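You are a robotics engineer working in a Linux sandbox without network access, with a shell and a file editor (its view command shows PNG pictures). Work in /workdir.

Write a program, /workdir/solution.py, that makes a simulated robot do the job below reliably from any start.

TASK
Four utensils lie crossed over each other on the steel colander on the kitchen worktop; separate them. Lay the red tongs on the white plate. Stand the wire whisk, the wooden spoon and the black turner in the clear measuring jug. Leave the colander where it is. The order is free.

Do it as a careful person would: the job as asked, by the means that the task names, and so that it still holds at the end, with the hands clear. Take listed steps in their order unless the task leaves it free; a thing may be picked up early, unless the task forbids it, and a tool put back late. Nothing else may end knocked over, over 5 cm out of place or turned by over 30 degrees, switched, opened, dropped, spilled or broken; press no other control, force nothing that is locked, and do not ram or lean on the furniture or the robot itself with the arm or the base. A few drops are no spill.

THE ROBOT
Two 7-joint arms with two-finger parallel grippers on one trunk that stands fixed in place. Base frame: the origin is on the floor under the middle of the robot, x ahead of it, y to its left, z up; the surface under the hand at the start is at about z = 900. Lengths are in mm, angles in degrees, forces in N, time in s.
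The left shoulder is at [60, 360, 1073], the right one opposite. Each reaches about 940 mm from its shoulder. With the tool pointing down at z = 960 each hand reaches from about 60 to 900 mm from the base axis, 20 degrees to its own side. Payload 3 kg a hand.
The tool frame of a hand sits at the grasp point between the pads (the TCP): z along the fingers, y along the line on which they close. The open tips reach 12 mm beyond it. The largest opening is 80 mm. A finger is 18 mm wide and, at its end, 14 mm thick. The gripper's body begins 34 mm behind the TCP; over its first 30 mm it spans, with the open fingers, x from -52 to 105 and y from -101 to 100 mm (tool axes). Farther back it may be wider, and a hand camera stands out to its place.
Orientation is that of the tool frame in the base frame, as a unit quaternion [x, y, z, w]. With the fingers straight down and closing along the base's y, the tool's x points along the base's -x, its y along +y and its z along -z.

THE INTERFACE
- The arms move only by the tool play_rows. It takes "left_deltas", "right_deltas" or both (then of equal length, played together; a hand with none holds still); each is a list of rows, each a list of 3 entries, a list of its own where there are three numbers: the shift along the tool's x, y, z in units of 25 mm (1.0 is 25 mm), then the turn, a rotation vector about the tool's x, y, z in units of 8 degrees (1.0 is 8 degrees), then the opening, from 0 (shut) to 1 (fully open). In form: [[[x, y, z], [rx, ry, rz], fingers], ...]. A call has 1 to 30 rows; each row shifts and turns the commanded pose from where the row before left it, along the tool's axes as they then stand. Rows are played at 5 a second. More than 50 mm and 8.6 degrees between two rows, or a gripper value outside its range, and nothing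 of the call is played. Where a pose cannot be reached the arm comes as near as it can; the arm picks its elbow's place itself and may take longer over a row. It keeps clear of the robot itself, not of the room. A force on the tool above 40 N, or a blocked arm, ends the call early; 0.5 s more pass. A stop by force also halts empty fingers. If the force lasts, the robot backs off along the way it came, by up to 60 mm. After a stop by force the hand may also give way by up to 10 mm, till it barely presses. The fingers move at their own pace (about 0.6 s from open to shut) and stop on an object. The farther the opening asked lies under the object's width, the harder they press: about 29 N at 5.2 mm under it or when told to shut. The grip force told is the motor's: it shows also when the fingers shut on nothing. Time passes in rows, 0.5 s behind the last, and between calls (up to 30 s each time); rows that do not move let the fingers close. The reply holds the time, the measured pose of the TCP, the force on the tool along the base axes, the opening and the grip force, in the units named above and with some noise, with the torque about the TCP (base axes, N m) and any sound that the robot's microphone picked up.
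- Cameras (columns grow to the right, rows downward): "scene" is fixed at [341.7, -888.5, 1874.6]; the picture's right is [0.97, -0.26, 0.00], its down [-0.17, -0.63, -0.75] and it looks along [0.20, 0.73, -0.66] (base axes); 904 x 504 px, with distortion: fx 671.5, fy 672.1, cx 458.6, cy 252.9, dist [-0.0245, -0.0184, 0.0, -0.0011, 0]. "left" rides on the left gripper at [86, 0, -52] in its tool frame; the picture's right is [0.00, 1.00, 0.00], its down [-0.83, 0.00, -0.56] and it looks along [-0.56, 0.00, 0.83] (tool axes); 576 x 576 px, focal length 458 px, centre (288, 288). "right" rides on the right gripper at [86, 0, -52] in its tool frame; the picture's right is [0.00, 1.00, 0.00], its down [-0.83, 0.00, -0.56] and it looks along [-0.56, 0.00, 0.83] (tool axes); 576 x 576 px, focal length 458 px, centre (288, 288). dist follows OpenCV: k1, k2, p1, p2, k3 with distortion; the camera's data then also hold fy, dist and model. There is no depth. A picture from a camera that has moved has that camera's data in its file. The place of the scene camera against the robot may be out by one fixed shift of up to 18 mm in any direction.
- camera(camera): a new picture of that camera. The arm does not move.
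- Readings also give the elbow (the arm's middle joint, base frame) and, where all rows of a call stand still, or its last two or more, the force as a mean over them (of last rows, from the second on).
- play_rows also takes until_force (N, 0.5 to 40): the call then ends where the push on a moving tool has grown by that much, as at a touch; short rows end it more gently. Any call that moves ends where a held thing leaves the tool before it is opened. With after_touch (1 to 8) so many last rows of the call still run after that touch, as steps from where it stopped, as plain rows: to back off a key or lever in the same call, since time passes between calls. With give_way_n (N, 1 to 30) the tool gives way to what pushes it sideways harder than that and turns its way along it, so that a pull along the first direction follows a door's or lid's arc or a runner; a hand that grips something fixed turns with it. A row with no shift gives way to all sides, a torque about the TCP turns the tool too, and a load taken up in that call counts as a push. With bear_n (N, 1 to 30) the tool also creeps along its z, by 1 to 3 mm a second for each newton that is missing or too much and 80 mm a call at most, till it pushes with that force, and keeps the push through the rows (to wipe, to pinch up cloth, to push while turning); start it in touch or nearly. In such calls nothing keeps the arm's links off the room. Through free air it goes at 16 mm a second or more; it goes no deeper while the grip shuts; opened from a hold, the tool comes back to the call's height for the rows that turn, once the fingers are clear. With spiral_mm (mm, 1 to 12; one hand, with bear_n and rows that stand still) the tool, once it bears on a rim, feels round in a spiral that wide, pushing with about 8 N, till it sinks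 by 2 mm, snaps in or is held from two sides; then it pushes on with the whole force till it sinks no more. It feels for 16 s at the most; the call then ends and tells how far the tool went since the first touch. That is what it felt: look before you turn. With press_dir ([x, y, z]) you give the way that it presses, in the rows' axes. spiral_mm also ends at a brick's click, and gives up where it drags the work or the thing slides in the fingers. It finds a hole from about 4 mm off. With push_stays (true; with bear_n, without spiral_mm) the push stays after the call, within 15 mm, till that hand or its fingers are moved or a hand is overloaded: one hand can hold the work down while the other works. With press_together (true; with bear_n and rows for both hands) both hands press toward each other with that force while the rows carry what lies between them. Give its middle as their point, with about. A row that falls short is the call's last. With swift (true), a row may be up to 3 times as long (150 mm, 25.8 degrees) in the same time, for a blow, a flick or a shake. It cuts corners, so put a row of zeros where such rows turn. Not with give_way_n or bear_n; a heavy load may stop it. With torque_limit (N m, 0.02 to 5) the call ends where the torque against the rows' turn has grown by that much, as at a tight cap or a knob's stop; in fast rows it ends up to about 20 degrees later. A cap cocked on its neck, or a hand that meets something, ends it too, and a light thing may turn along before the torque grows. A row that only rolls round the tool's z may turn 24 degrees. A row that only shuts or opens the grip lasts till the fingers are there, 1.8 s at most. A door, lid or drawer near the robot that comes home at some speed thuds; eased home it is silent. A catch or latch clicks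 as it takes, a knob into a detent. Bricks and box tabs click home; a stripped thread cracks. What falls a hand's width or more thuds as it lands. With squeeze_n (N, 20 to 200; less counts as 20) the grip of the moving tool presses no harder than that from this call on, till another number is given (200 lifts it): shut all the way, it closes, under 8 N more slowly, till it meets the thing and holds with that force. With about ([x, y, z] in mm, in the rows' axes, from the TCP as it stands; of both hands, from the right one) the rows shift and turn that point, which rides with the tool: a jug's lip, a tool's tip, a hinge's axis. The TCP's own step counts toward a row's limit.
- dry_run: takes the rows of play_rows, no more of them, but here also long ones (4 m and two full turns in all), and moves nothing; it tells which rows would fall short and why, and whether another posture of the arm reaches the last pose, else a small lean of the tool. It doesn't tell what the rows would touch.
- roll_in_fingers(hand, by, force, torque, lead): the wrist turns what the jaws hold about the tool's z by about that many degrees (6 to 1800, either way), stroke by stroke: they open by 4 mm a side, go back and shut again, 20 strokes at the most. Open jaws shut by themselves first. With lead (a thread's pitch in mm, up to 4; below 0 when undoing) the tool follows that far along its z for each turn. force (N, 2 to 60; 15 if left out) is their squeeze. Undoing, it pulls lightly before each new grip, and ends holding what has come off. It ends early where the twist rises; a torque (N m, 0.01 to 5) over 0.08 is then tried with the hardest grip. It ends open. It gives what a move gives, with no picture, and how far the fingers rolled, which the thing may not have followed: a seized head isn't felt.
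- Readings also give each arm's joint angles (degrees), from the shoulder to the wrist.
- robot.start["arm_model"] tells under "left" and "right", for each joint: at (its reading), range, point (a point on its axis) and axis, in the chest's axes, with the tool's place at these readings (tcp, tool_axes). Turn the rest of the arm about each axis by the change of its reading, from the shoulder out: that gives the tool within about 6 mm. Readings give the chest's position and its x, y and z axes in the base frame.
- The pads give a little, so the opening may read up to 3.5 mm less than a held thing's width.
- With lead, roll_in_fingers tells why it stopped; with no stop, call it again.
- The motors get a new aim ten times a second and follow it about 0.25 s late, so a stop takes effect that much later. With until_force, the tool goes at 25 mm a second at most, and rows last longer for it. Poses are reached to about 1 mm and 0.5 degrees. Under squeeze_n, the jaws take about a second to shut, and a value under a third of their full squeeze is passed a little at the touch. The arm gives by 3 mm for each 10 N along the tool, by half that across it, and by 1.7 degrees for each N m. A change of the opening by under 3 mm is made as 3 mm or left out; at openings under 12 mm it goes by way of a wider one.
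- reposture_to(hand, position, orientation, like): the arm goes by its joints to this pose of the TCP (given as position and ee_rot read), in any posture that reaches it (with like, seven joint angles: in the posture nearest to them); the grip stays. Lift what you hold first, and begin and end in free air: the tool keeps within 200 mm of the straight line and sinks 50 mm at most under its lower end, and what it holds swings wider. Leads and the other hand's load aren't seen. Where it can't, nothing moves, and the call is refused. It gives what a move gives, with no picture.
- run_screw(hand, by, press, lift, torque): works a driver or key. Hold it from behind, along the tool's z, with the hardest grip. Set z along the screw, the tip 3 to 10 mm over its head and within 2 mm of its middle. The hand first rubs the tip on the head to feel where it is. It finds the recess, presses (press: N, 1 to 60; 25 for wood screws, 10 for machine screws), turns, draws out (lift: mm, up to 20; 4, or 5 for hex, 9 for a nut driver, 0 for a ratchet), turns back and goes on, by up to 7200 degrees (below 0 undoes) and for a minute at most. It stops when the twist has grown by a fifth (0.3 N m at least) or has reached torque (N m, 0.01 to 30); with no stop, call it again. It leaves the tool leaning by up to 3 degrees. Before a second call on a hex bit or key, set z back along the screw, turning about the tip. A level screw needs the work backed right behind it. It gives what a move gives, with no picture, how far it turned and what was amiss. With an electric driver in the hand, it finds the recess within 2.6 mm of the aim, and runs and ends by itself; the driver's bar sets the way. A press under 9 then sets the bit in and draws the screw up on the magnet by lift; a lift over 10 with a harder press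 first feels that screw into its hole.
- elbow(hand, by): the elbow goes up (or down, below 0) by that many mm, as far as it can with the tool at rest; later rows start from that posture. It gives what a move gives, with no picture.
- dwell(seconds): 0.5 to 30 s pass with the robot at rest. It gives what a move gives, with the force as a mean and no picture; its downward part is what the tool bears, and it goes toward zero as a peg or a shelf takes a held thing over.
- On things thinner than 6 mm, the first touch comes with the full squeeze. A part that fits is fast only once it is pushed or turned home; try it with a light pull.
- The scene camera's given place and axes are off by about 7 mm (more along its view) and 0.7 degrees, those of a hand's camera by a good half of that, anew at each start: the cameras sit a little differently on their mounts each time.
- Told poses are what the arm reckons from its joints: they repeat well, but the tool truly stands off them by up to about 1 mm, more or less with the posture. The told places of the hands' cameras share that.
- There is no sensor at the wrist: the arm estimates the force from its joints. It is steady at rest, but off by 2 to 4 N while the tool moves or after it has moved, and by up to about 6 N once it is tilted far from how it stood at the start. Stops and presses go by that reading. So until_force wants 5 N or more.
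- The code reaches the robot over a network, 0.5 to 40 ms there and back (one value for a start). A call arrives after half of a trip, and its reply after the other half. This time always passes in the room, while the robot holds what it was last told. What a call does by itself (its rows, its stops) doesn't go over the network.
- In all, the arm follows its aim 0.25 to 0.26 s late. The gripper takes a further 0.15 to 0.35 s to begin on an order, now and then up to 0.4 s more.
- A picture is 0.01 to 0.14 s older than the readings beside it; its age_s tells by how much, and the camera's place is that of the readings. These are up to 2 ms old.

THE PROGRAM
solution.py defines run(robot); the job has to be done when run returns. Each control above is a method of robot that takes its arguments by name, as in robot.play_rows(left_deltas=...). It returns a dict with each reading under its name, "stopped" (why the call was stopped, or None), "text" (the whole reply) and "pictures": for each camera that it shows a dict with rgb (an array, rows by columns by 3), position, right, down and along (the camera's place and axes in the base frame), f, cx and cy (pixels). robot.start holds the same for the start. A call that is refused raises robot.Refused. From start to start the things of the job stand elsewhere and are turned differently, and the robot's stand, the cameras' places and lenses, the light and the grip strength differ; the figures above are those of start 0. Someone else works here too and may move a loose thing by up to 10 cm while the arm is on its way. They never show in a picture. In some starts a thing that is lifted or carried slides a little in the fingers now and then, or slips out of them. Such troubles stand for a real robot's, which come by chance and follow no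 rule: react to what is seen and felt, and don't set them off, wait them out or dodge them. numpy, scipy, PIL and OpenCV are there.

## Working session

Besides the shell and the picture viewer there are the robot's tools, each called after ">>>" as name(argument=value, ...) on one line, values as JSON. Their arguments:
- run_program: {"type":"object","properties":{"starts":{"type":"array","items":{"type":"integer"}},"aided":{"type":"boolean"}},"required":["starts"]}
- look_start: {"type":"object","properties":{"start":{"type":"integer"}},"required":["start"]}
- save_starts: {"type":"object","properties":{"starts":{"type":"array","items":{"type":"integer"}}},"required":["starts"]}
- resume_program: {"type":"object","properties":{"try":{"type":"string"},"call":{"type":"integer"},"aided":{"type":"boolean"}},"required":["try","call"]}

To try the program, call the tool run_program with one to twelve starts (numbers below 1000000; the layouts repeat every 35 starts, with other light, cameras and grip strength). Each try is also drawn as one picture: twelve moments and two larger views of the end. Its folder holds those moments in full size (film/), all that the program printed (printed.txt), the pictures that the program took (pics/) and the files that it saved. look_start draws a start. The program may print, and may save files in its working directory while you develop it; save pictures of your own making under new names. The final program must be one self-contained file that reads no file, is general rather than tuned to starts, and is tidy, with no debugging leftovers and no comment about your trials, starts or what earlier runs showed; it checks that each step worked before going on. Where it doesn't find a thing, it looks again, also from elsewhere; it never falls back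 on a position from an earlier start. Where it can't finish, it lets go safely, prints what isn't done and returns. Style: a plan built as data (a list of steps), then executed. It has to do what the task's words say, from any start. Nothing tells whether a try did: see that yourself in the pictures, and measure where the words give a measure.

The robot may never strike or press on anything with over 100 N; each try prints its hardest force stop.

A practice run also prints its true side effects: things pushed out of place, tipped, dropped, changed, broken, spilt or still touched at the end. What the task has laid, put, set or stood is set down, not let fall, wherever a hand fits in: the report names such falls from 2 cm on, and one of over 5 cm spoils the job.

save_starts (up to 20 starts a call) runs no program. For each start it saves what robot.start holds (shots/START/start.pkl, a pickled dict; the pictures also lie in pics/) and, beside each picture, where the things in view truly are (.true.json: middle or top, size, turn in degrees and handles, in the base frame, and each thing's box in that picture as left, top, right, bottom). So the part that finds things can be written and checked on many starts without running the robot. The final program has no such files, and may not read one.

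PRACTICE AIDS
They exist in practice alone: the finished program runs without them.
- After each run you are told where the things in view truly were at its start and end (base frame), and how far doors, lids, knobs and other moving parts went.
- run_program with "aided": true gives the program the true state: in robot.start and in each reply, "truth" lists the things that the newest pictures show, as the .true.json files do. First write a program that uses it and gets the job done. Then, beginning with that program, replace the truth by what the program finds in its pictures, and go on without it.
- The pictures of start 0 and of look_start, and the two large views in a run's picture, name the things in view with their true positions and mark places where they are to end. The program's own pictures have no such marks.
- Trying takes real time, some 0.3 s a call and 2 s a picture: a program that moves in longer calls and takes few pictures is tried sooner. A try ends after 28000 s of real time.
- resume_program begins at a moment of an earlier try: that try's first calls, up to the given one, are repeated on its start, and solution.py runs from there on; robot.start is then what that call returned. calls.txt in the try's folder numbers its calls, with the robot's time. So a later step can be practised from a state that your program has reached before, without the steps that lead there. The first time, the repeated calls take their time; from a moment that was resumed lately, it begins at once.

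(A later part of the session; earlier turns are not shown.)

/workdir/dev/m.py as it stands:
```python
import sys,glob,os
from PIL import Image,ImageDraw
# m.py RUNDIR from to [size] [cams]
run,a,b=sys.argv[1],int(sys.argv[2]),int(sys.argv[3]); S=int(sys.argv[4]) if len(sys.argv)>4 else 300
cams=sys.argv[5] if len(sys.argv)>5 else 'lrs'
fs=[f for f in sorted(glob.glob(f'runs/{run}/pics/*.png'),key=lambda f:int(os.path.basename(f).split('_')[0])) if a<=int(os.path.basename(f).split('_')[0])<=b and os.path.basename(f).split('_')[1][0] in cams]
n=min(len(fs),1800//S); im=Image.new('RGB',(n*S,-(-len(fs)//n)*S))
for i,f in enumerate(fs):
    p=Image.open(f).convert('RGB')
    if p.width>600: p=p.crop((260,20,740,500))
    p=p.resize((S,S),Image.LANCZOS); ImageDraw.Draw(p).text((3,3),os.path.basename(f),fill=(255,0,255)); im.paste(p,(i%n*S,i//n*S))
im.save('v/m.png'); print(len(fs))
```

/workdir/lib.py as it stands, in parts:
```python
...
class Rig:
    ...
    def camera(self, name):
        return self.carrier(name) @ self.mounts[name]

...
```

View /workdir/v/m1.png

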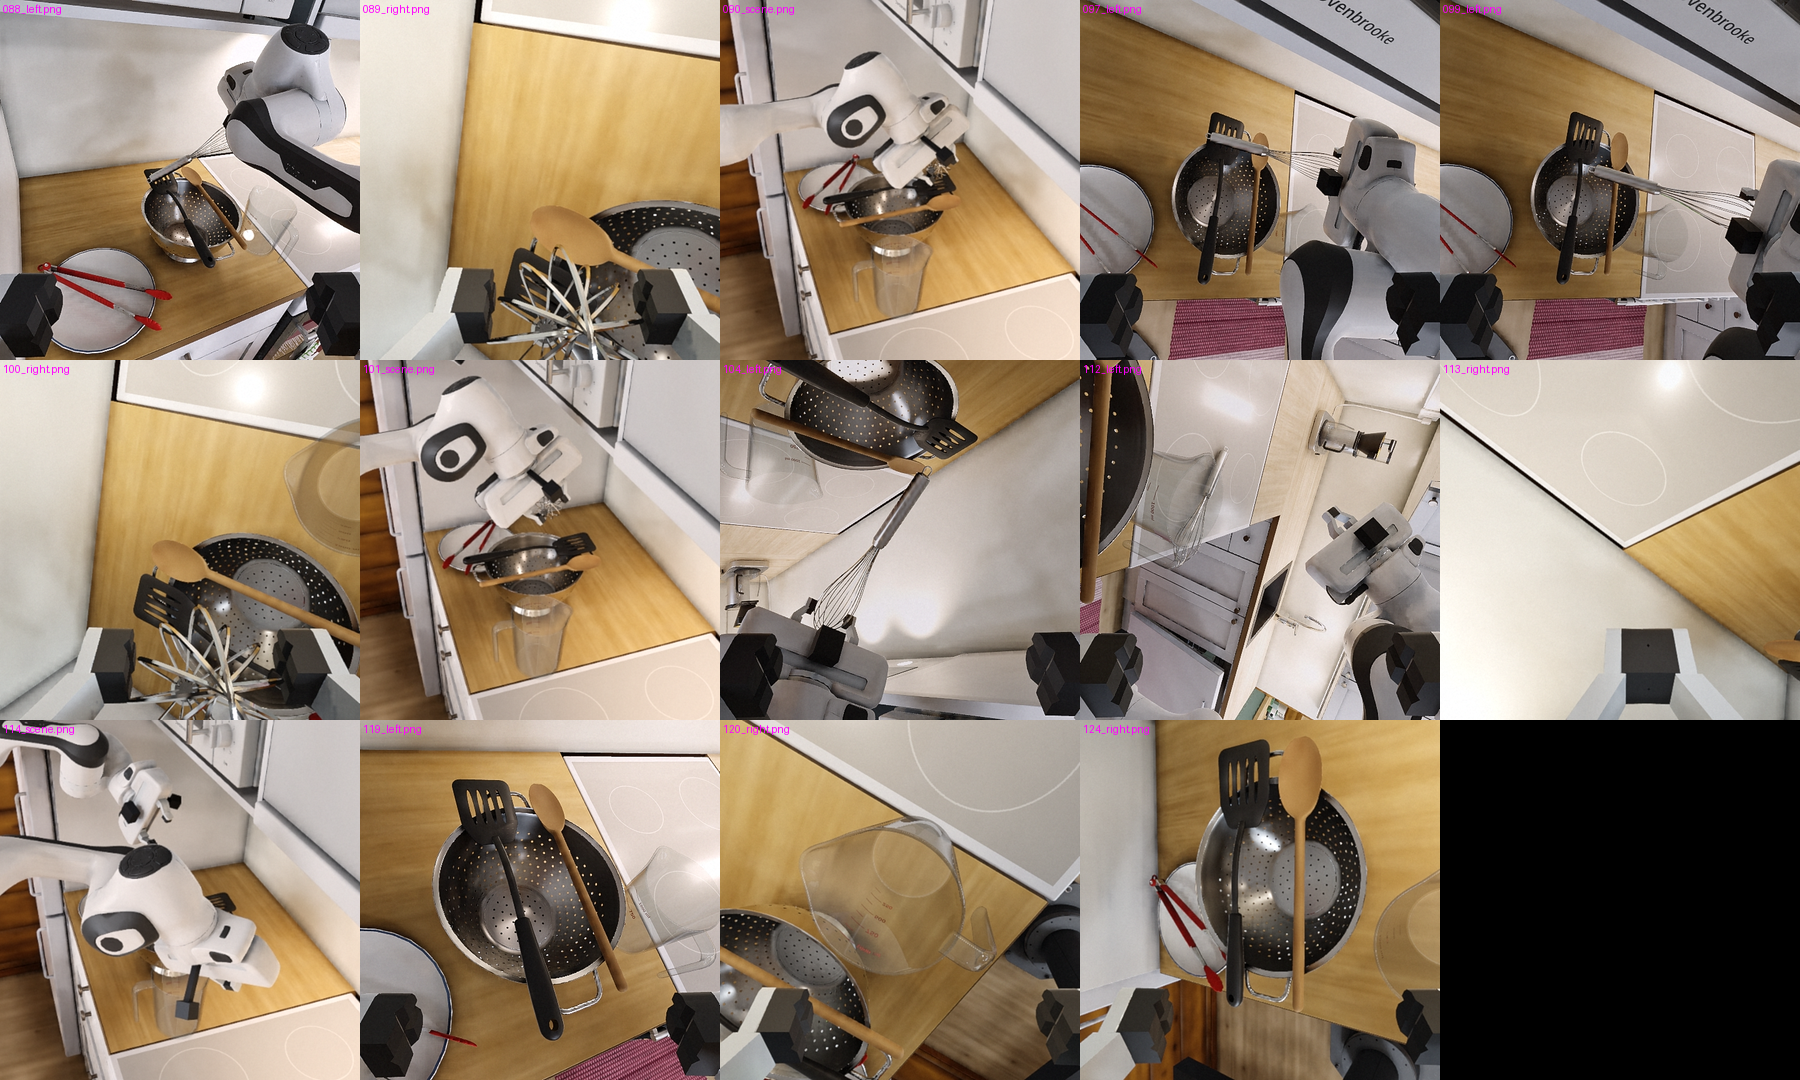

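```bash
cd /workdir && python3 dev/m.py 036_start2132 128 155 450 lr; cp v/m.png v/m1.png; python3 dev/m.py 036_start2122 91 148 300 lrs; cp v/m.png v/m2.png; awk 'NR>=62 && NR<=112' runs/036_start2122/calls.txt | tr '\n' ';'; cat src/p7_eyes.py
```

```text
6
25
62 156.9 s reposture_to;63 158.3 s reposture_to;64 166.7 s reposture_to;65 168.3 s reposture_to;66 169.8 s reposture_to;67 171.1 s reposture_to;68 172.4 s reposture_to;69 173.6 s reposture_to;70 175.1 s reposture_to;71 176.5 s reposture_to;72 178.0 s reposture_to;73 179.3 s reposture_to;74 180.2 s reposture_to;75 180.2 s camera;76 180.2 s camera;77 180.3 s camera;78 184.3 s play_rows;79 186.3 s play_rows;80 188.1 s play_rows;81 189.8 s play_rows;82 192.1 s play_rows;83 192.2 s camera;84 192.2 s camera;85 192.3 s camera;86 194.7 s reposture_to;87 194.7 s camera;88 201.9 s play_rows;89 201.9 s camera;90 202.0 s camera;91 202.0 s camera;92 204.8 s reposture_to;93 206.6 s reposture_to;94 206.6 s camera;95 212.3 s play_rows;96 212.3 s camera;97 212.4 s camera;98 212.5 s camera;99 215.8 s reposture_to;100 218.4 s reposture_to;101 218.4 s camera;102 218.5 s camera;103 218.6 s camera;104 228.7 s reposture_to;105 230.2 s reposture_to;106 231.6 s reposture_to;107 233.1 s reposture_to;108 234.6 s reposture_to;109 235.4 s reposture_to;110 236.6 s reposture_to;111 237.9 s reposture_to;112 237.9 s camera;

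def no_bias(_):
    return 0.0


class Match:
    """Fits a shape to several views at once.  bias(poses) adds what is known beforehand to their evidence."""

    def __init__(self, shape, views, rng, blockers=np.zeros((0, 4)), kitchen=None):
        self.shape, self.rng = shape, rng
        self.views = [(view, view.cover(blockers, kitchen)) for view in views]

    def evidence(self, poses, tolerance):
        """The evidence of all views for each pose."""
        return in_batches(lambda some: sum(view.evidence(self.shape, some, tolerance, cover)[0].sum(1)
                                           for view, cover in self.views), poses, 1200)

    def around(self, at, size, count):
        """Poses scattered round at."""
        steps = self.rng.normal(size=at.shape[:-2] + (count, 6)) * self.shape.freedom * size
        steps[..., 0, :] = 0
        return at[..., None, :, :] @ nudges(steps, self.shape.middle)

    def search(self, poses, tolerance, keep, bias=no_bias):
        """Let the best of the poses improve step by step, ever fewer of them, till one is left."""
        poses, finest = poses[np.argsort(-self.evidence(poses, tolerance))[:keep]], tolerance / 4
        while len(poses) > 1:
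            tried = self.around(poses, tolerance / 2, int(np.clip(2400 / len(poses), 16, 60)))
            flat = tried.reshape(-1, 4, 4)
            scores = (self.evidence(flat, tolerance) + bias(flat)).reshape(len(poses), -1)
            best = np.argsort(-scores.max(1))[:int(0.55 * len(poses))]
            poses, tolerance = tried[best, scores.argmax(1)[best]], max(0.8 * tolerance, finest)
        return self.polish(poses[0], tolerance, bias)

    def polish(self, at, tolerance, bias):
        """The best pose close to at, turned any way round the shape's axis."""
        def rate(poses):
            return self.evidence(poses, tolerance) + bias(poses)

        if self.shape.freedom[3:] @ self.shape.axis:
            spun = at @ nudges(np.outer(np.arange(0, 360, 4), np.append([0, 0, 0], self.shape.axis)))
            at = spun[rate(spun).argmax()]
        for tolerance in (tolerance, 0.4 * tolerance):
            step = climb(lambda steps: rate(at @ nudges(steps, self.shape.middle)),
                         self.shape.freedom * tolerance, self.rng)
            at = at @ nudges(step, self.shape.middle)
        return at

    def finding(self, at, bias=no_bias):
        score, shown = sum(view.evidence(self.shape, at[None], 1.0, cover)[:, 0] for view, cover in self.views)
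        overall = score.sum() / (shown.sum() + 0.1)
        return Finding(at, score.sum() + np.sum(bias(at[None])), shown.sum(),
                       ((score + 0.1 * overall) / (shown + 0.1)).min())

    def find(self, poses, tolerance, keep, bias=no_bias):
        return self.finding(self.search(poses, tolerance, keep, bias), bias)


@dataclass
class Finding:
    at: np.ndarray
    score: float            # evidence and bias, to compare findings by
    shown: float            # how much of the outline the views show: 1 for all of it in one near view
    quality: float          # evidence for what is shown, on the outline's weaker side

    @property
    def certainty(self):
        return min(self.quality, self.score / (self.shown + 0.5))


# ---------------------------------------------------------------------------------- where things may be

def nearness(old, stations, weight):
    """A bias for poses whose stations (distance along the axis, leeway) stay where they were."""
    points, leeway = np.outer([s[0] for s in stations], [1, 0, 0]), np.array([s[1] for s in stations])

    def bias(poses):
        square = ((apply(poses, points) - apply(old, points)) ** 2).sum(-1)
        spin = 1 - poses[:, :3, 1] @ old[:3, 1]
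        return -weight * ((square / (square + leeway ** 2)).sum(-1) + np.minimum(8 * spin, 1.2))
    return bias


def pinched(tool, in_hand):
    """A bias for poses in which a held utensil has done no more than turn and slide between the pads."""
    def nearest(local):
        axis, origin = local[..., :3, 0], local[..., :3, 3]
        return origin - dot(origin, axis)[..., None] * axis

    def bias(poses):
        local = inverse(tool) @ poses
        off = (nearest(local) - nearest(in_hand) * [1, 0, 1]) / [8, 2.5, 8]
        return -0.02 * ((local[:, 1, 0] / 0.07) ** 2 + dot(off, off))
    return bias


def support(name, obstacles):
    """A bias for poses in which both halves of the utensil rest on something.

    A handle must not lie where the worktop's front edge, the hob's frame or another handle could pass for it.
    """
    balls = UTENSILS[name].balls
    halves = balls[balls[:, 0] < UTENSILS[name].balance], balls[balls[:, 0] >= UTENSILS[name].balance]

    def bias(poses):
        gaps = np.array([obstacles.gap_at(poses, half) for half in halves])
        x, y, z = apply(inverse(obstacles.kitchen) @ poses, np.outer((20, UTENSILS[name].balance), (1, 0, 0))).T
        mistaken = (x[1] < WORKTOP[0] + 18) | (np.abs(y - WORKTOP[1] + 11) < 10).all(0) | (gaps[0] < -11)
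        afloat = sum(weight * gaps ** 2 / (gaps ** 2 + size ** 2) for weight, size in ((0.08, 3), (0.15, 18)))
        return -afloat.sum(0) - (mistaken & (z[1] < TOP + 30))
    return bias


def beside(others):
    """A bias against poses in which a vessel would stand in one of these others."""
    centres = np.reshape(others, (-1, 4, 4))[:, :3, 3]
    return lambda poses: -(np.linalg.norm(poses[:, None, :3, 3] - centres, axis=-1) < 150).sum(1)


def spots_on_top(kitchen, count, rng):
    return apply(kitchen, rng.uniform((WORKTOP[0] + 25, -1100, 0), (-30, -30, 0), (count, 3)))


def spots_round(centre, radius, count, rng):
    return centre + radius * np.sqrt(rng.random((count, 1))) * heading(rng.uniform(0, 360, count))


def lying(name, middles, rng):
    """Poses of a utensil that lies about level, its middle at these points."""
    count, utensil = len(middles), UTENSILS[name]
    spin = rng.normal(0, 6, count) + 180 * (name == "turner") * (rng.random(count) < 0.2)
    rotation = turn("ZYX", rng.uniform(0, 360, count), rng.normal(-utensil.slope, 1.5, count), spin)
    return pose(middles, rotation) @ pose((-utensil.length / 2, 0, 0))


def leaning(name, centre, wall, reach, count, rng, upended=0.35):
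    """Poses of a utensil that leans on a vessel's rim, one end resting within reach of its centre."""
    foot = spots_round(centre, reach, count, rng)
    foot[:, 2] = np.interp(np.hypot(*(foot - centre).T[:2]), *wall.T, right=TOP) + 7
    axis = unit(centre + (wall[-1, 0] - 5) * heading(rng.uniform(0, 360, count)) + (wall[-1, 1] + 6) * UP - foot)
    head_down = rng.random((count, 1)) < upended
    foot, axis = foot + head_down * UTENSILS[name].length * axis, np.where(head_down, -axis, axis)
    return pose(foot, turn("ZYX", np.degrees(np.arctan2(axis[:, 1], axis[:, 0])), -np.degrees(np.arcsin(axis[:, 2])),
                           rng.uniform(0, 360, count)))


def propped(name, feet, rng):
    """Poses of a utensil with either end at these points, and the other held up by something."""
    count = len(feet)
    head_down = 180 * (rng.random(count) < 0.35)
    slanted = pose(feet, turn("ZY", rng.uniform(0, 360, count), -rng.uniform(10, 60, count)))
    return slanted @ pose(np.outer(head_down > 0, (UTENSILS[name].length, 0, 0)),
                          turn("ZX", head_down, rng.uniform(0, 360, count)))


def guesses(name, layout, rng):
    """Groups of poses that a thing may have, the likeliest group first."""
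    if name in VESSELS:
        yield pose(spots_on_top(layout.kitchen, 30000, rng), turn("z", rng.uniform(0, 360, 30000)))
        return
    centres = {vessel: layout.things[vessel][:3, 3] for vessel in VESSELS if vessel in layout.things}
    if "colander" in centres:
        heights = rng.uniform(1029, 1053, (40000, 1))
        yield lying(name, spots_round(centres["colander"], 135, len(heights), rng) + heights * UP, rng)
    if "jug" in centres:
        yield leaning(name, centres["jug"], JUG_WALL, JUG_FOOT - 6, 15000, rng)
    if "plate" in centres:
        yield np.concatenate([lying(name, spots_round(centres["plate"], 110, 20000, rng) + (PLATE_RIM + 10) * UP, rng),
                              leaning(name, centres["plate"], PLATE_WALL, 300, 15000, rng)])
    yield lying(name, spots_on_top(layout.kitchen, 120000, rng) + (TOP + 8 + 2.5 * UTENSILS[name].slope) * UP, rng)
    if "colander" in centres:
        yield np.concatenate([leaning(name, centres["colander"], COLANDER_WALL, reach, 40000, rng)
                              for reach in (110, 340)])
        yield propped(name, spots_round(centres["colander"], 380, 150000, rng) + (TOP + 8) * UP, rng)


def displaced(name, at, count, rng):
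    """Poses of a thing that has been pushed a little way."""
    middle = apply(at, SHAPES[name].middle[None])[0] * [1, 1, 0]
    return pose(spots_round(middle, 115, count, rng), turn("z", rng.normal(0, 20, count))) @ shifted(at, -middle)


def apart(name, one, other):
    """How far a thing's ends are in one pose from where they are in another."""
    ends = (0, UTENSILS[name].length if name in UTENSILS else 0)
    return np.linalg.norm(on_axis(one, *ends) - on_axis(other, *ends), axis=1).max()


def tidied(name, at):
    """A utensil's pose with z as far up as its symmetry allows, and at rest on the worktop if it all but is."""
    if name not in UTENSILS:
        return at
    if name == "whisk":
        at = at @ pose(rotation=turn("x", np.degrees(np.arctan2(-at[2, 1], at[2, 2]))))
    elif name != "turner" and at[2, 2] < 0:
        at = at @ pose(rotation=turn("x", 180))
    balance = np.array([UTENSILS[name].balance, 0, 0])
    roll, pitch = grid(np.arange(-12, 13, 3) * (name != "whisk"), np.arange(-3, 3.1, 0.25))
    rocked = at @ nudges(np.column_stack([np.zeros((len(roll), 3)), roll, pitch, 0 * roll]), balance)
    rested = resting(name, rocked, TOP)
    lowest = rested[apply(rested, balance[None])[:, 0, 2].argmin()]
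    return lowest if apart(name, at, lowest) < 9 else at


# ---------------------------------------------------------------------------------- the eyes

LOOKING_ORDER = ("colander", "plate", "jug", "spoon", "turner", "tongs", "whisk")     # what bears others comes first
GOOD_QUALITY = {"kitchen": 0.15, "colander": 0.15, "plate": 0.35, "jug": 0.16,
                "spoon": 0.18, "turner": 0.13, "tongs": 0.16, "whisk": 0.26}
COLANDER_SHELL = np.array([(*r * heading(way)[:2], z, 13)
                           for r, z in ((60, 925), (80, 945), (93, 968), (101, 990), (104, 1010))
                           for way in np.arange(0.0, 360, 11)])


def outweighs(name, new, old):
    """Whether the views speak so clearly for a new finding that it replaces an older or likelier one."""
    return new.score - old.score > GOOD_QUALITY[name] * (1 + new.shown - old.shown)


def either_way(name, match, found, bias):
    """The finding, or a better one with the utensil end for end."""
    if name not in UTENSILS:
        return found
    turned = found.at @ pose((UTENSILS[name].length, 0, 0), turn("z", 180))
    slid = turned @ pose(np.outer(np.arange(-60, 61, 20), (1, 0, 0)))
    other = match.find(match.around(slid, 10, 400).reshape(-1, 4, 4), 6, 30, bias)
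    return other if other.score > 1.05 * found.score else found


class Eyes:
    """Keeps the layout up to date with what the cameras show."""

    def __init__(self, rig, layout):
        self.rig, self.layout = rig, layout
        self.rng = np.random.default_rng(0)
        self.views = []
        self.seen = set()           # the things that the latest views bear out
        self.missed = set()         # those that they would show, but do not
        self.set_down = set()       # the utensils whose place is known from setting them down
        self.carried = {}           # the pose of a utensil that is in a hand
        for hand in HANDS:
            self.calibrate(hand, View(hand, rig.robot.start["pictures"][hand], rig.camera(hand)))

    def calibrate(self, hand, view):
        """Find where a hand's camera really sits from how it shows the open fingers."""
        match = Match(PADS, [view], self.rng)
        pads = match.find(match.around(self.rig.tool(hand), 6, 20000), 0.8, 60)
        if pads.quality > 0.2:
            self.rig.mounts[hand] = inverse(pads.at) @ view.camera

    def add_views(self, cameras=CAMERAS):
        robot = np.concatenate([self.rig.body(hand, opening=self.rig.width(hand), spare=0) for hand in HANDS])
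        self.views += [View(name, self.rig.robot.camera(camera=name)["pictures"][name], self.rig.camera(name), robot)
                       for name in cameras]

    def renew_views(self):
        self.views, self.carried = [], {}
        self.seen.clear()
        self.missed.clear()
        self.add_views()

    def match(self, name, views=None, shape=None):
        """A match for the thing that takes no account of what other things hide."""
        blockers = [np.zeros((0, 4))]
        for other, at in {**self.layout.things, **self.carried}.items():
            if other != name and other in UTENSILS:
                blockers.append(placed(UTENSILS[other].balls, at))
            elif other != name and other == "colander":
                blockers.append(placed(COLANDER_SHELL, at))
        return Match(shape or SHAPES[name], views or self.views, self.rng, np.concatenate(blockers),
                     None if name == "kitchen" else self.layout.kitchen)

    def bias(self, name):
        later = LOOKING_ORDER[LOOKING_ORDER.index(name):]
        if name in VESSELS:
            return beside([at for other, at in self.layout.things.items() if other not in later])
        return support(name, surroundings(self.layout, later))

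    def find_kitchen(self):
        """Find the worktop before the robot, and with it how the scene camera really stands; gives whether it did."""
        count, near = 60000, self.match("kitchen", [view for view in self.views if view.name in HANDS])
        stands = pose(self.rng.uniform((-1450, -900, 0), (-750, 300, 0), (count, 3)),
                      turn("z", self.rng.uniform(-70, 70, count)))
        rough = self.match("kitchen").search(inverse(stands), 24, 300)
        found = near.find(near.around(rough, 14, 4000), 8, 60)
        if found.score > GOOD_QUALITY["kitchen"]:
            self.layout.kitchen = found.at
            for tolerance in (16, 8, 4):
                self.align("scene", tolerance)
        return self.layout.kitchen is not None

    def align(self, camera, tolerance):
        """Correct a camera's mount till its views show the known things where they are."""
        views = [view for view in self.views if view.name == camera]
        known = [(self.match(name, [view]), view.camera, at)
                 for name, at in {"kitchen": self.layout.kitchen, **self.layout.things}.items() for view in views]
        if camera in HANDS:
            fixed, spread = PADS.middle, np.array([0, 0, 0, 0.1, 0.1, 0.1])
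        else:
            fixed = apply(self.layout.kitchen, SHAPES["kitchen"].middle[None])[0]
            spread = np.array([1, 1, 1.5, 0.06, 0.06, 0.06])
        pivot = apply(inverse(self.rig.mounts[camera]), fixed[None])[0]

        def rate(steps):
            back = inverse(nudges(steps * spread * tolerance, pivot))
            return (sum(match.evidence(eye @ back @ inverse(eye) @ at, tolerance) for match, eye, at in known)
                    - 0.005 * dot(steps, steps))

        change = nudges(climb(rate, np.ones(6), self.rng, 8, 100) * spread * tolerance, pivot)
        self.rig.mounts[camera] = self.rig.mounts[camera] @ change
        for view in views:
            view.camera = view.camera @ change

    def adjust(self):
        """Make cameras and things agree, by turns."""
        for tolerance in (5, 3.5, 2.5, 2):
            for camera in CAMERAS:
                self.align(camera, tolerance)
            self.layout.kitchen = self.match("kitchen").polish(self.layout.kitchen, tolerance, no_bias)
            for name, at in self.layout.things.items():
                self.layout.things[name] = tidied(name, self.match(name).polish(at, tolerance, self.bias(name)))

    def update(self, names=LOOKING_ORDER):
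        """Go over these things anew: forget what is plainly gone, and seek what is unknown or shows only faintly.

        What is still seen where it was set down is not sought elsewhere.
        """
        for name in sorted(names, key=LOOKING_ORDER.index):
            found = self.follow(name) if name in self.layout.things else None
            if found and name in self.missed:
                del self.layout.things[name]
            if name not in self.layout.things:
                self.seek(name, None)
            elif found.shown > 0.6 and name not in self.set_down & self.seen:
                self.seek(name, found)

    def follow(self, name):
        """Find a thing about where it was; if it shows faintly there or has moved, a little way round as well."""
        old, good = self.layout.things[name], GOOD_QUALITY[name]
        match, bias = self.match(name), self.bias(name)
        stay = nearness(old, [(0, 5), (UTENSILS[name].length if name in UTENSILS else 0, 5)], 0.04)
        found = near = match.find(match.around(old, 4, 600), 4, 8, lambda poses: stay(poses) + bias(poses))
        if (near.quality < 1.6 * good or apart(name, old, near.at) > 12) and near.shown > 0.15:
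            poses = [displaced(name, old, 6000, self.rng), match.around(old, 25, 6000)]
            if name in UTENSILS and old[2, 0] > 0.5 and "jug" in self.layout.things:
                poses.append(leaning(name, self.layout.things["jug"][:3, 3], JUG_WALL, JUG_FOOT - 6, 8000, self.rng, 0))
            wide = match.find(np.concatenate(poses), 7, 60, bias)
            enough = 0.8 if name in UTENSILS else 0.45
            if outweighs(name, wide, near) and wide.certainty > good and wide.shown > enough:
                found = wide
        self.seen.discard(name)
        self.missed.discard(name)
        if found.quality > 0.7 * good:
            self.seen.add(name)
            before, after = match.evidence(np.array([old, found.at]), 4)
            refines = found.shown > 0.7 and apart(name, old, found.at) < 6
            if refines or before < min(0.3 + 0.6 * found.shown, 0.75) * after:
                self.layout.things[name] = tidied(name, found.at)
        elif found.quality < good / 2 and found.shown > 0.6:
            self.missed.add(name)
        return found

    def seek(self, name, known):
        """Find a thing wherever it may be, unless a known finding is beyond doubt; then see which way round it is."""
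        match, bias, good, best = self.match(name), self.bias(name), GOOD_QUALITY[name], known
        glimpse = 1.2 if name in UTENSILS else 0        # seen so little, any long edge could pass for a utensil
        for group in guesses(name, self.layout, self.rng):
            if best and best.certainty > 1.3 * good and best.shown > glimpse:
                break
            found = match.find(group, 8, 200, bias)
            if not best or outweighs(name, found, best):
                best = found
        best = either_way(name, match, best, bias)
        if best.certainty > good and best.shown > glimpse and (not known or outweighs(name, best, known)):
            self.layout.things[name] = tidied(name, best.at)
            self.seen.add(name)
            self.missed.discard(name)
            self.set_down.discard(name)

    def follow_all(self):
        for name in LOOKING_ORDER:
            if name in self.layout.things:
                self.follow(name)

    def find_in_hand(self, hand, name, old):
        """The pose of a held utensil in the tool frame, and whether the views leave no doubt of it."""
        views = [view for view in self.views if (view.name, name) != (hand, "whisk")]    # close up, wires are a maze
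        match, tool = self.match(name, views, HELD_SHAPES[name]), self.rig.tool(hand)
        stay = nearness(tool @ old, [(inverse(old)[0, 3], 4), (0, 15), (UTENSILS[name].length, 15)], 0.04)
        pinch = pinched(tool, old)
        steps = self.rng.normal(size=(12000, 6)) * (12, 1, 5, 3, 35, 3) * self.rng.random((12000, 1)) ** 0.6
        found = match.find(tool @ nudges(steps) @ old, 5, 100, lambda poses: stay(poses) + pinch(poses))
        new = realigned(old, inverse(tool) @ found.at) if found.quality > 0.85 * GOOD_QUALITY[name] else old
        self.carried = {name: tool @ new}
        return new, found.quality > 1.25 * GOOD_QUALITY[name] and found.shown > 0.5 and apart(name, old, new) < 15
```

View /workdir/v/m1.png

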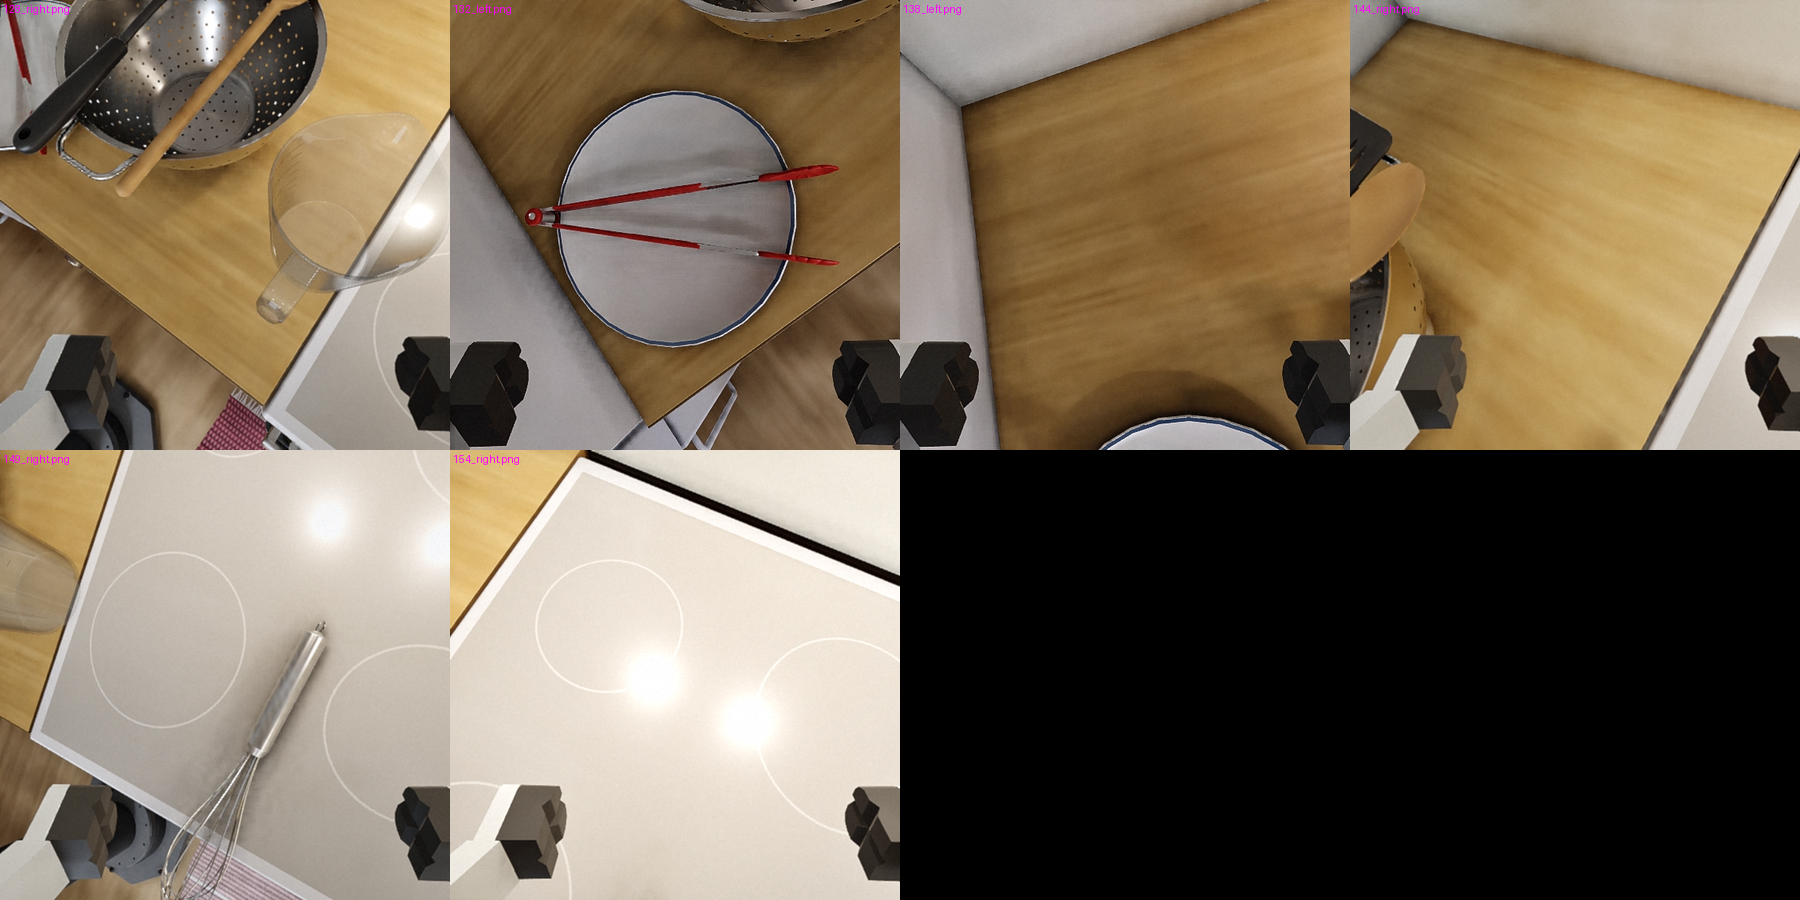

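View /workdir/v/m2.png

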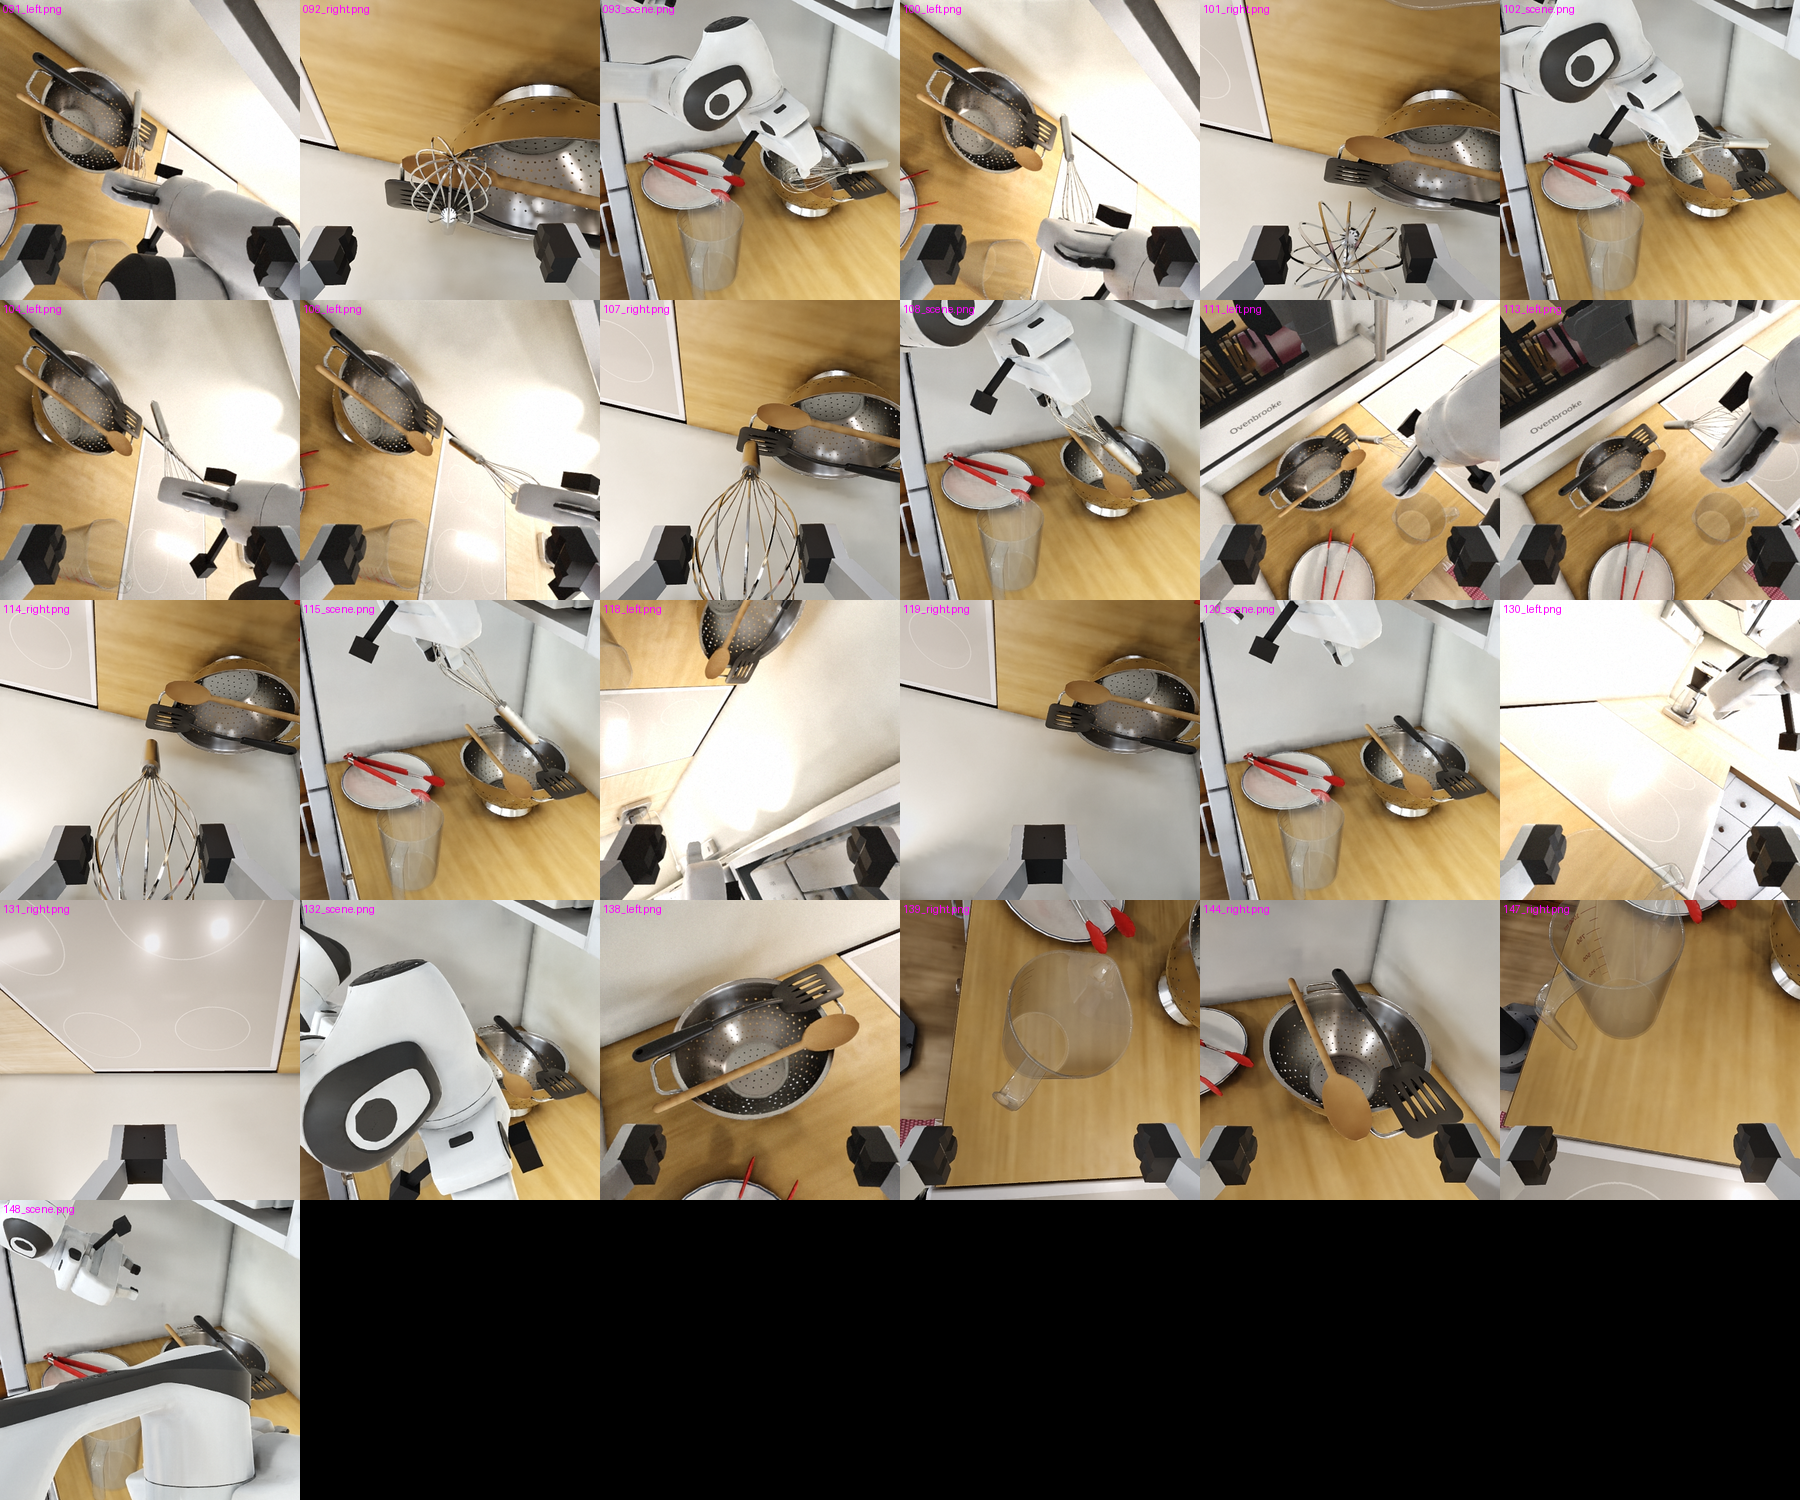

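```bash
cd /workdir && cp solution.py /tmp/solution_v14.py && cat > solution.py <<'EOF'
def run(robot):
    for i in range(22):
        r = robot.camera(camera="right" if i % 3 else "scene")
        w = [t for t in (r.get("truth") or []) if "whisk" in str(t.get("name", t))] if isinstance(r.get("truth"), list) else r.get("truth", {})
        print(round(r["time"], 1), r["right_grip_width"], r["right_finger_force"], r["right_position"], str(w)[:230])
        d = robot.dwell(seconds=0.5)
        if "sound" in d["text"] or d["stopped"]:
            print("   ", d["stopped"], [l for l in d["text"].splitlines() if "sound" in l])
EOF
sed -n 1,200p src/p6_views.py; ls dev
```

```text
# ---------------------------------------------------------------------------------- outlines

def trace(corners, reach=0.0, weight=1.0, step=14.0):
    """A line through corners (x, y, z, three half axes, angle), cut into short pieces.

    A corner is that point of its ellipsoid which, to the eye, stands out farthest at that angle from the shape's axis.
    Colours are compared reach mm to either side of the line.  The thing lies on the line's right.
    """
    corners = np.array([(*corner, 0, 0, 0, 0)[:7] for corner in corners], float)
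    change = np.diff(corners, axis=0)
    counts = np.maximum(np.linalg.norm(change[:, :3], axis=1) / step, np.abs(change[:, 6]) / 24)
    rows = np.concatenate([np.linspace(a, b, max(round(count), 1), endpoint=False)
                           for a, b, count in zip(corners, corners[1:], counts)] + [corners[-1:]])
    return np.column_stack([rows, np.full(len(rows), reach), weight * (np.arange(len(rows)) < len(rows) - 1)])


def both_sides(corners, *options, **more):
    """A line, and its mirror image about the shape's axis."""
    line = trace(corners, *options, **more)
    back = line[::-1] * [1, -1, 1, 1, 1, 1, -1, 1, 1]
    back[:, 8] = line[:, 8]
    return np.concatenate([line, back])


def arc(radius, height, count, *options, start=180, end=0):
    return both_sides(radius * heading(np.linspace(start, end, count + 1)) + height * UP, *options, step=np.inf)


@dataclass
class Tint:
    """A colour in hues, how much it varies, and how small a step toward it counts in full."""
    colour: tuple
    spread: tuple
    step: float = 1.0
    strict: float = 0.5     # what it costs if the thing is not of this colour


class Shape:
    """How a thing looks.  freedom: the shifts and turns, in its own frame, that move its outline by about 1 mm."""

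    def __init__(self, tint, freedom, *lines, axis=(1, 0, 0)):
        rows = np.concatenate(lines).astype(np.float32)
        self.tint, self.freedom, self.axis = tint, np.array(freedom, float), np.array(axis, np.float32)
        self.centres, self.radii, self.angles = rows[:, :3], rows[:, 3:6], np.radians(rows[:, 6:7])
        self.reach, self.weights = rows[:-1, 7], rows[:-1, 8] / rows[:, 8].sum()
        side = np.where(self.radii.any(1), rows[:, 6], rows[:, 1] - rows[:, 1].mean())
        self.sides = np.column_stack([side[:-1] + side[1:] > 0, side[:-1] + side[1:] <= 0]).astype(np.float32)
        self.middle = (self.centres.min(0) + self.centres.max(0)) / 2

    def seen_from(self, eyes):
        """The corners as each eye sees them, and how squarely it does."""
        sight = unit(self.centres - eyes[:, None])
        lengthwise = sight @ self.axis
        way = (np.cos(self.angles) * (self.axis - lengthwise[..., None] * sight)
               + np.sin(self.angles) * (sight @ np.cross(self.axis, np.eye(3, dtype=np.float32))))
        square = np.where(self.radii.any(1), np.minimum(4 * (1 - lengthwise ** 2), 1), 1)
        return self.centres + self.radii * unit(self.radii * way), square


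def tongs_shape(spread):
    def arm(x, side, *rest):
        return (x, side * (4.0 + spread * (x - 18) / 255), 0, *rest)

    lines = [both_sides([(13, 0, 0, 8, 8, 3, 180), (13, 0, 0, 8, 8, 3, 120)], 1.5)]
    for s in (-1, 1):
        for sense in (1, -1):
            lines += [trace([arm(x, s, *radii, sense * angle) for x, *radii, angle in corners][::sense], reach, step=21)
                      for reach, corners in (
                          (2, [(44, 0, 2.5, 9.5, 90), (190, 0, 2, 9.5, 90)]),
                          (0, [(191, 0, 1.5, 7, 90), (232, 0, 1.5, 6, 90)]),
                          (2.5, [(259, 28, 4, 15, angle) for angle in (130, 105, 90, 75, 50, 0)]))]
    return Shape(Tint((-1.35, 1.2, 0.72), (0.6, 0.3, 0.35)), (1.4, 1, 1, 1.5, 0.5, 0.5), *lines)


def whisk_shape(tinted):
    """The handle mirrors what is round it, so its colour is worth heeding only to tell it from other things."""
    def balloon(share, weight):
        return both_sides([(x, 0, 0, long * share ** 0.3, share * r, share * r, angle) for x, long, r, angle in (
            (130, 0, 5.5, 90), (152, 0, 10, 90), (180, 0, 18, 90), (204, 0, 24, 90), (230, 53, 27, 93),
            (230, 53, 27, 78), (230, 53, 27, 60), (230, 53, 27, 36))], 0, weight)

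    return Shape(
        Tint((-0.35, 0.04, 0.06), (0.9, 0.25, 0.22), strict=0.3), (1.4, 1, 1, 0, 0.5, 0.5),
        both_sides([(11, 0, 0, 1, 10, 10, 180), (11, 0, 0, 1, 10, 10, 90), (117, 0, 0, 0, 10, 10, 90)],
                   3 * tinted, step=10),
        both_sides([(117, 0, 0, 5, 10, 10, 90), (117, 0, 0, 5, 10, 10, 45)], 2 * tinted),
        balloon(1, 1), balloon(0.55, 0.4))


BLACK = Tint((-1.7, 0.08, 0.1), (0.5, 0.22, 0.25))
PAD_LINES = ([(2.5, 40, 12.3), (6, 40, 12.2), (8.5, 49.5, 10.5), (8.5, 49.6, -4.8)],
             [(8.5, 49.6, -4.8), (8.5, 40.2, -4.8)],
             [(-7.9, 40, 5.9), (-7.7, 40, 9.1), (-5.6, 40, 11.6), (-1.6, 40, 12.2)],
             [(8.5, 48.3, -5), (-8.4, 48.2, -5), (-8.4, 40.1, -4.8), (-8.1, 40, 1.5)])
PADS = Shape(BLACK, (1, 1, 1, 0, 0, 0),
             *[both_sides(line, reach, step=2.2) for line, reach in zip(PAD_LINES, (0.8, 0, 0.8, 0.8))])
SHAPES = {
    "kitchen": Shape(Tint((-0.65, 0.21, 0.6), (0.7, 0.25, 0.25)), (1, 1, 0, 0, 0, 0.2), trace(
        [(9, 3, TOP), (9, WORKTOP[1], TOP), (*WORKTOP, TOP), (WORKTOP[0], 3, TOP), (9, 3, TOP)], 14, step=35)),
    "plate": Shape(Tint((-0.3, 0.03, 0.06), (0.5, 0.25, 0.22)), (1, 1, 0, 0, 0, 0), arc(114, PLATE_RIM - 3, 24, 9)),
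    "colander": Shape(
        Tint((-0.9, 0.08, 0.12), (1.2, 0.25, 0.25), strict=0.2), (1, 1, 0, 0, 0, 0.7),
        arc(119.5, 1024, 24, 5), arc(113, 1024, 20, 0, 0.7),
        *[both_sides([(s * x, y, 1022) for x, y in ((120, 30), (136, 29), (144, 24), (146, 14), (146, 0))], step=8)
          for s in (-1, 1)], axis=UP),
    "jug": Shape(
        Tint((-0.4, 0.0, 0.0), (2.0, 0.3, 0.3), step=0.3, strict=0), (1, 1, 0, 0, 0, 1.2),
        arc(59, JUG_RIM, 15, 4, start=140), both_sides([(-72, 0, 1044), (-69, 8, 1044), (-46, 37, 1045)], 4, step=10),
        arc(48, TOP + 3, 12, 4), both_sides([(0, 0, 908, 50, 50, 0, 90), (0, 0, 1030, 58, 58, 0, 90)], 4),
        both_sides([(62, 10, 1039), (82, 10, 1037), (94, 10, 1022), (96, 9, 930)], 0, 0.7), axis=UP),
    "tongs": tongs_shape(27),
    "whisk": whisk_shape(tinted=True),
    "spoon": Shape(
        Tint((-0.8, 0.42, 0.6), (0.7, 0.2, 0.3), step=0.5), (1.4, 1, 1, 3, 0.5, 0.5),
        both_sides([(5, 0, 0, 5, 6.3, 6.3, 180), (5, 0, 0, 5, 6.3, 6.3, 90), (214, 0, 0, 0, 6.3, 6.3, 90)], 3),
        both_sides([(258, 0, 1.5, 41, 24, 5, angle) for angle in (145, 125, 110, 97, 84, 70, 52, 28, 0)], 3)),
    "turner": Shape(
        BLACK, (1.4, 1, 1, 2, 0.5, 0.5),
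        both_sides([(10, 0, 0, 12, 12, 6, 180), (10, 0, 0, 12, 12, 6, 90),
                    (55, 0, 1, 0, 11.5, 7, 90), (119, 0, 2, 0, 9, 6, 90)], 3),
        both_sides([(123, 0, 3.5, 0, 4.7, 2.5, 90), (160, 0, 5, 0, 4.7, 2.5, 90), (192, 0, 3, 0, 4.7, 2.5, 90),
                    (220, 0, -3, 0, 4.7, 2.5, 90)], 2),
        both_sides([(224, 7, -7), (228, 20, -7), (248, 32, -6), (270, 36, -5),
                    (316, 37, -2), (325, 28, -2), (325, 0, -2)], 3)),
}
HELD_SHAPES = {**SHAPES, "tongs": tongs_shape(1), "whisk": whisk_shape(tinted=False)}


# ---------------------------------------------------------------------------------- pictures

def blurred(image, sigma):
    return cv2.GaussianBlur(image, (0, 0), sigma)


def sample(image, spots):
    """The image's values at spots (n, m), given as column + 1j * row; 0 outside."""
    spots = np.ascontiguousarray(spots, np.complex64)
    return cv2.remap(image, spots.view(np.float32).reshape(*spots.shape, 2), None, cv2.INTER_LINEAR)


def hues(rgb):
    """Lightness, redness and yellowness, on scales that a camera's gains only shift."""
    mix = np.array([(0.3, 0.45, 0.25), (1, -1, 0), (0.5, 0.5, -1)], np.float32)
    return np.log((rgb.astype(np.float32) + 20) / 275) @ mix.T


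def thin_edges(colours):
    """Edges one pixel wide, as vectors: their strength, up to 1, at twice their angle."""
    smooth = blurred(colours, 0.8)
    run = cv2.Sobel(smooth, -1, 0, 1, scale=1 / 8) - 1j * cv2.Sobel(smooth, -1, 1, 0, scale=1 / 8)
    double = (run * run).sum(-1)
    power = np.abs(double) + 1e-9
    rows, columns = np.indices(power.shape)
    across = 1j * np.sqrt(double / power)
    crest = np.all([power >= sample(power, columns + 1j * rows + side * across) for side in (-1, 1)], 0)
    edges = 1.4 * crest * double / (power + blurred(power, 3) + 0.008 ** 2 + 6 * np.median(power))
    return np.dstack([edges.real, edges.imag]).astype(np.float32)


class View:
    """A picture without its distortion, its camera's pose, and balls round the robot as it then stood."""

    def __init__(self, name, picture, camera, robot=np.zeros((0, 4))):
        self.name, self.camera, self.robot, self.focal = name, camera, robot, picture["f"]
        self.centre = complex(picture["cx"] - 0.5, picture["cy"] - 0.5)
        rgb = np.asarray(picture["rgb"])
        if picture.get("dist") is not None:
            lens, plain = (np.array([(self.focal, 0, self.centre.real), (0, fy, self.centre.imag), (0, 0, 1)])
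                           for fy in (picture.get("fy", self.focal), self.focal))
            source = cv2.initUndistortRectifyMap(lens, np.array(picture["dist"]), None, plain,
                                                 rgb.shape[1::-1], cv2.CV_32FC1)
            rgb = cv2.remap(rgb, *source, cv2.INTER_CUBIC, borderMode=cv2.BORDER_REPLICATE)
        self.rgb, self.colours, self.edges = rgb, blurred(hues(rgb), 0.7), thin_edges(hues(rgb))
        self.glare = cv2.erode(cv2.inRange(rgb, (251, 201, 0), (255, 255, 255)), np.ones((9, 9), np.uint8)) > 0
        self.maps = {}

    def edges_at(self, spots, sigma):
        """The edges within about sigma pixels of the spots."""
        if sigma not in self.maps:
            wide = blurred(self.edges, sigma) * np.float32(sigma * 2.5)
            size = np.linalg.norm(wide, axis=-1, keepdims=True) + 1e-6
            self.maps[sigma] = (1000 * wide * np.tanh(size) / size).astype(np.int16)
        return sample(self.maps[sigma], spots) / np.float32(1000)

    def distance_at(self, spots, tint, sigma):
        """How far the colour at the spots is from the tint."""
        if (tint.colour, sigma) not in self.maps:
            off = (self.colours - np.float32(tint.colour)) / np.float32(tint.spread)
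            distance = blurred(np.minimum(np.sqrt(dot(off, off)), 4), sigma / 2)
            self.maps[tint.colour, sigma] = cv2.convertScaleAbs(distance * 60)
        return sample(self.maps[tint.colour, sigma], spots) / np.float32(60)

    def project(self, seen):
        """The spots and depths of points given in the camera's frame."""
        depth = np.maximum(seen[..., 2], 1)
        return self.centre + (seen[..., 0] + 1j * seen[..., 1]) * (self.focal / depth), depth

    def cover(self, balls, kitchen):
        """For each pixel, the depth at which the furniture, the robot and these balls begin to hide things."""
aided.py
brief.py
cal.py
cam.py
cases.py
colours.py
crowd.py
data.py
early.py
ends.py
ev.py
falsepos.py
feas.py
first.py
inhand.py
jumps.py
kin.py
lg.py
linkov.py
look0.py
m.py
m1.py
m2.py
ov.py
ov0.py
padfit.py
refmount.py
refmounts.pkl
refollow.py
replay.py
reseek.py
shapefit.py
spy.py
st.py
sub.py
summ.py
tilt.py
truth.py
unused.py
worth.py
x2.py
x3.py
x4.py
```

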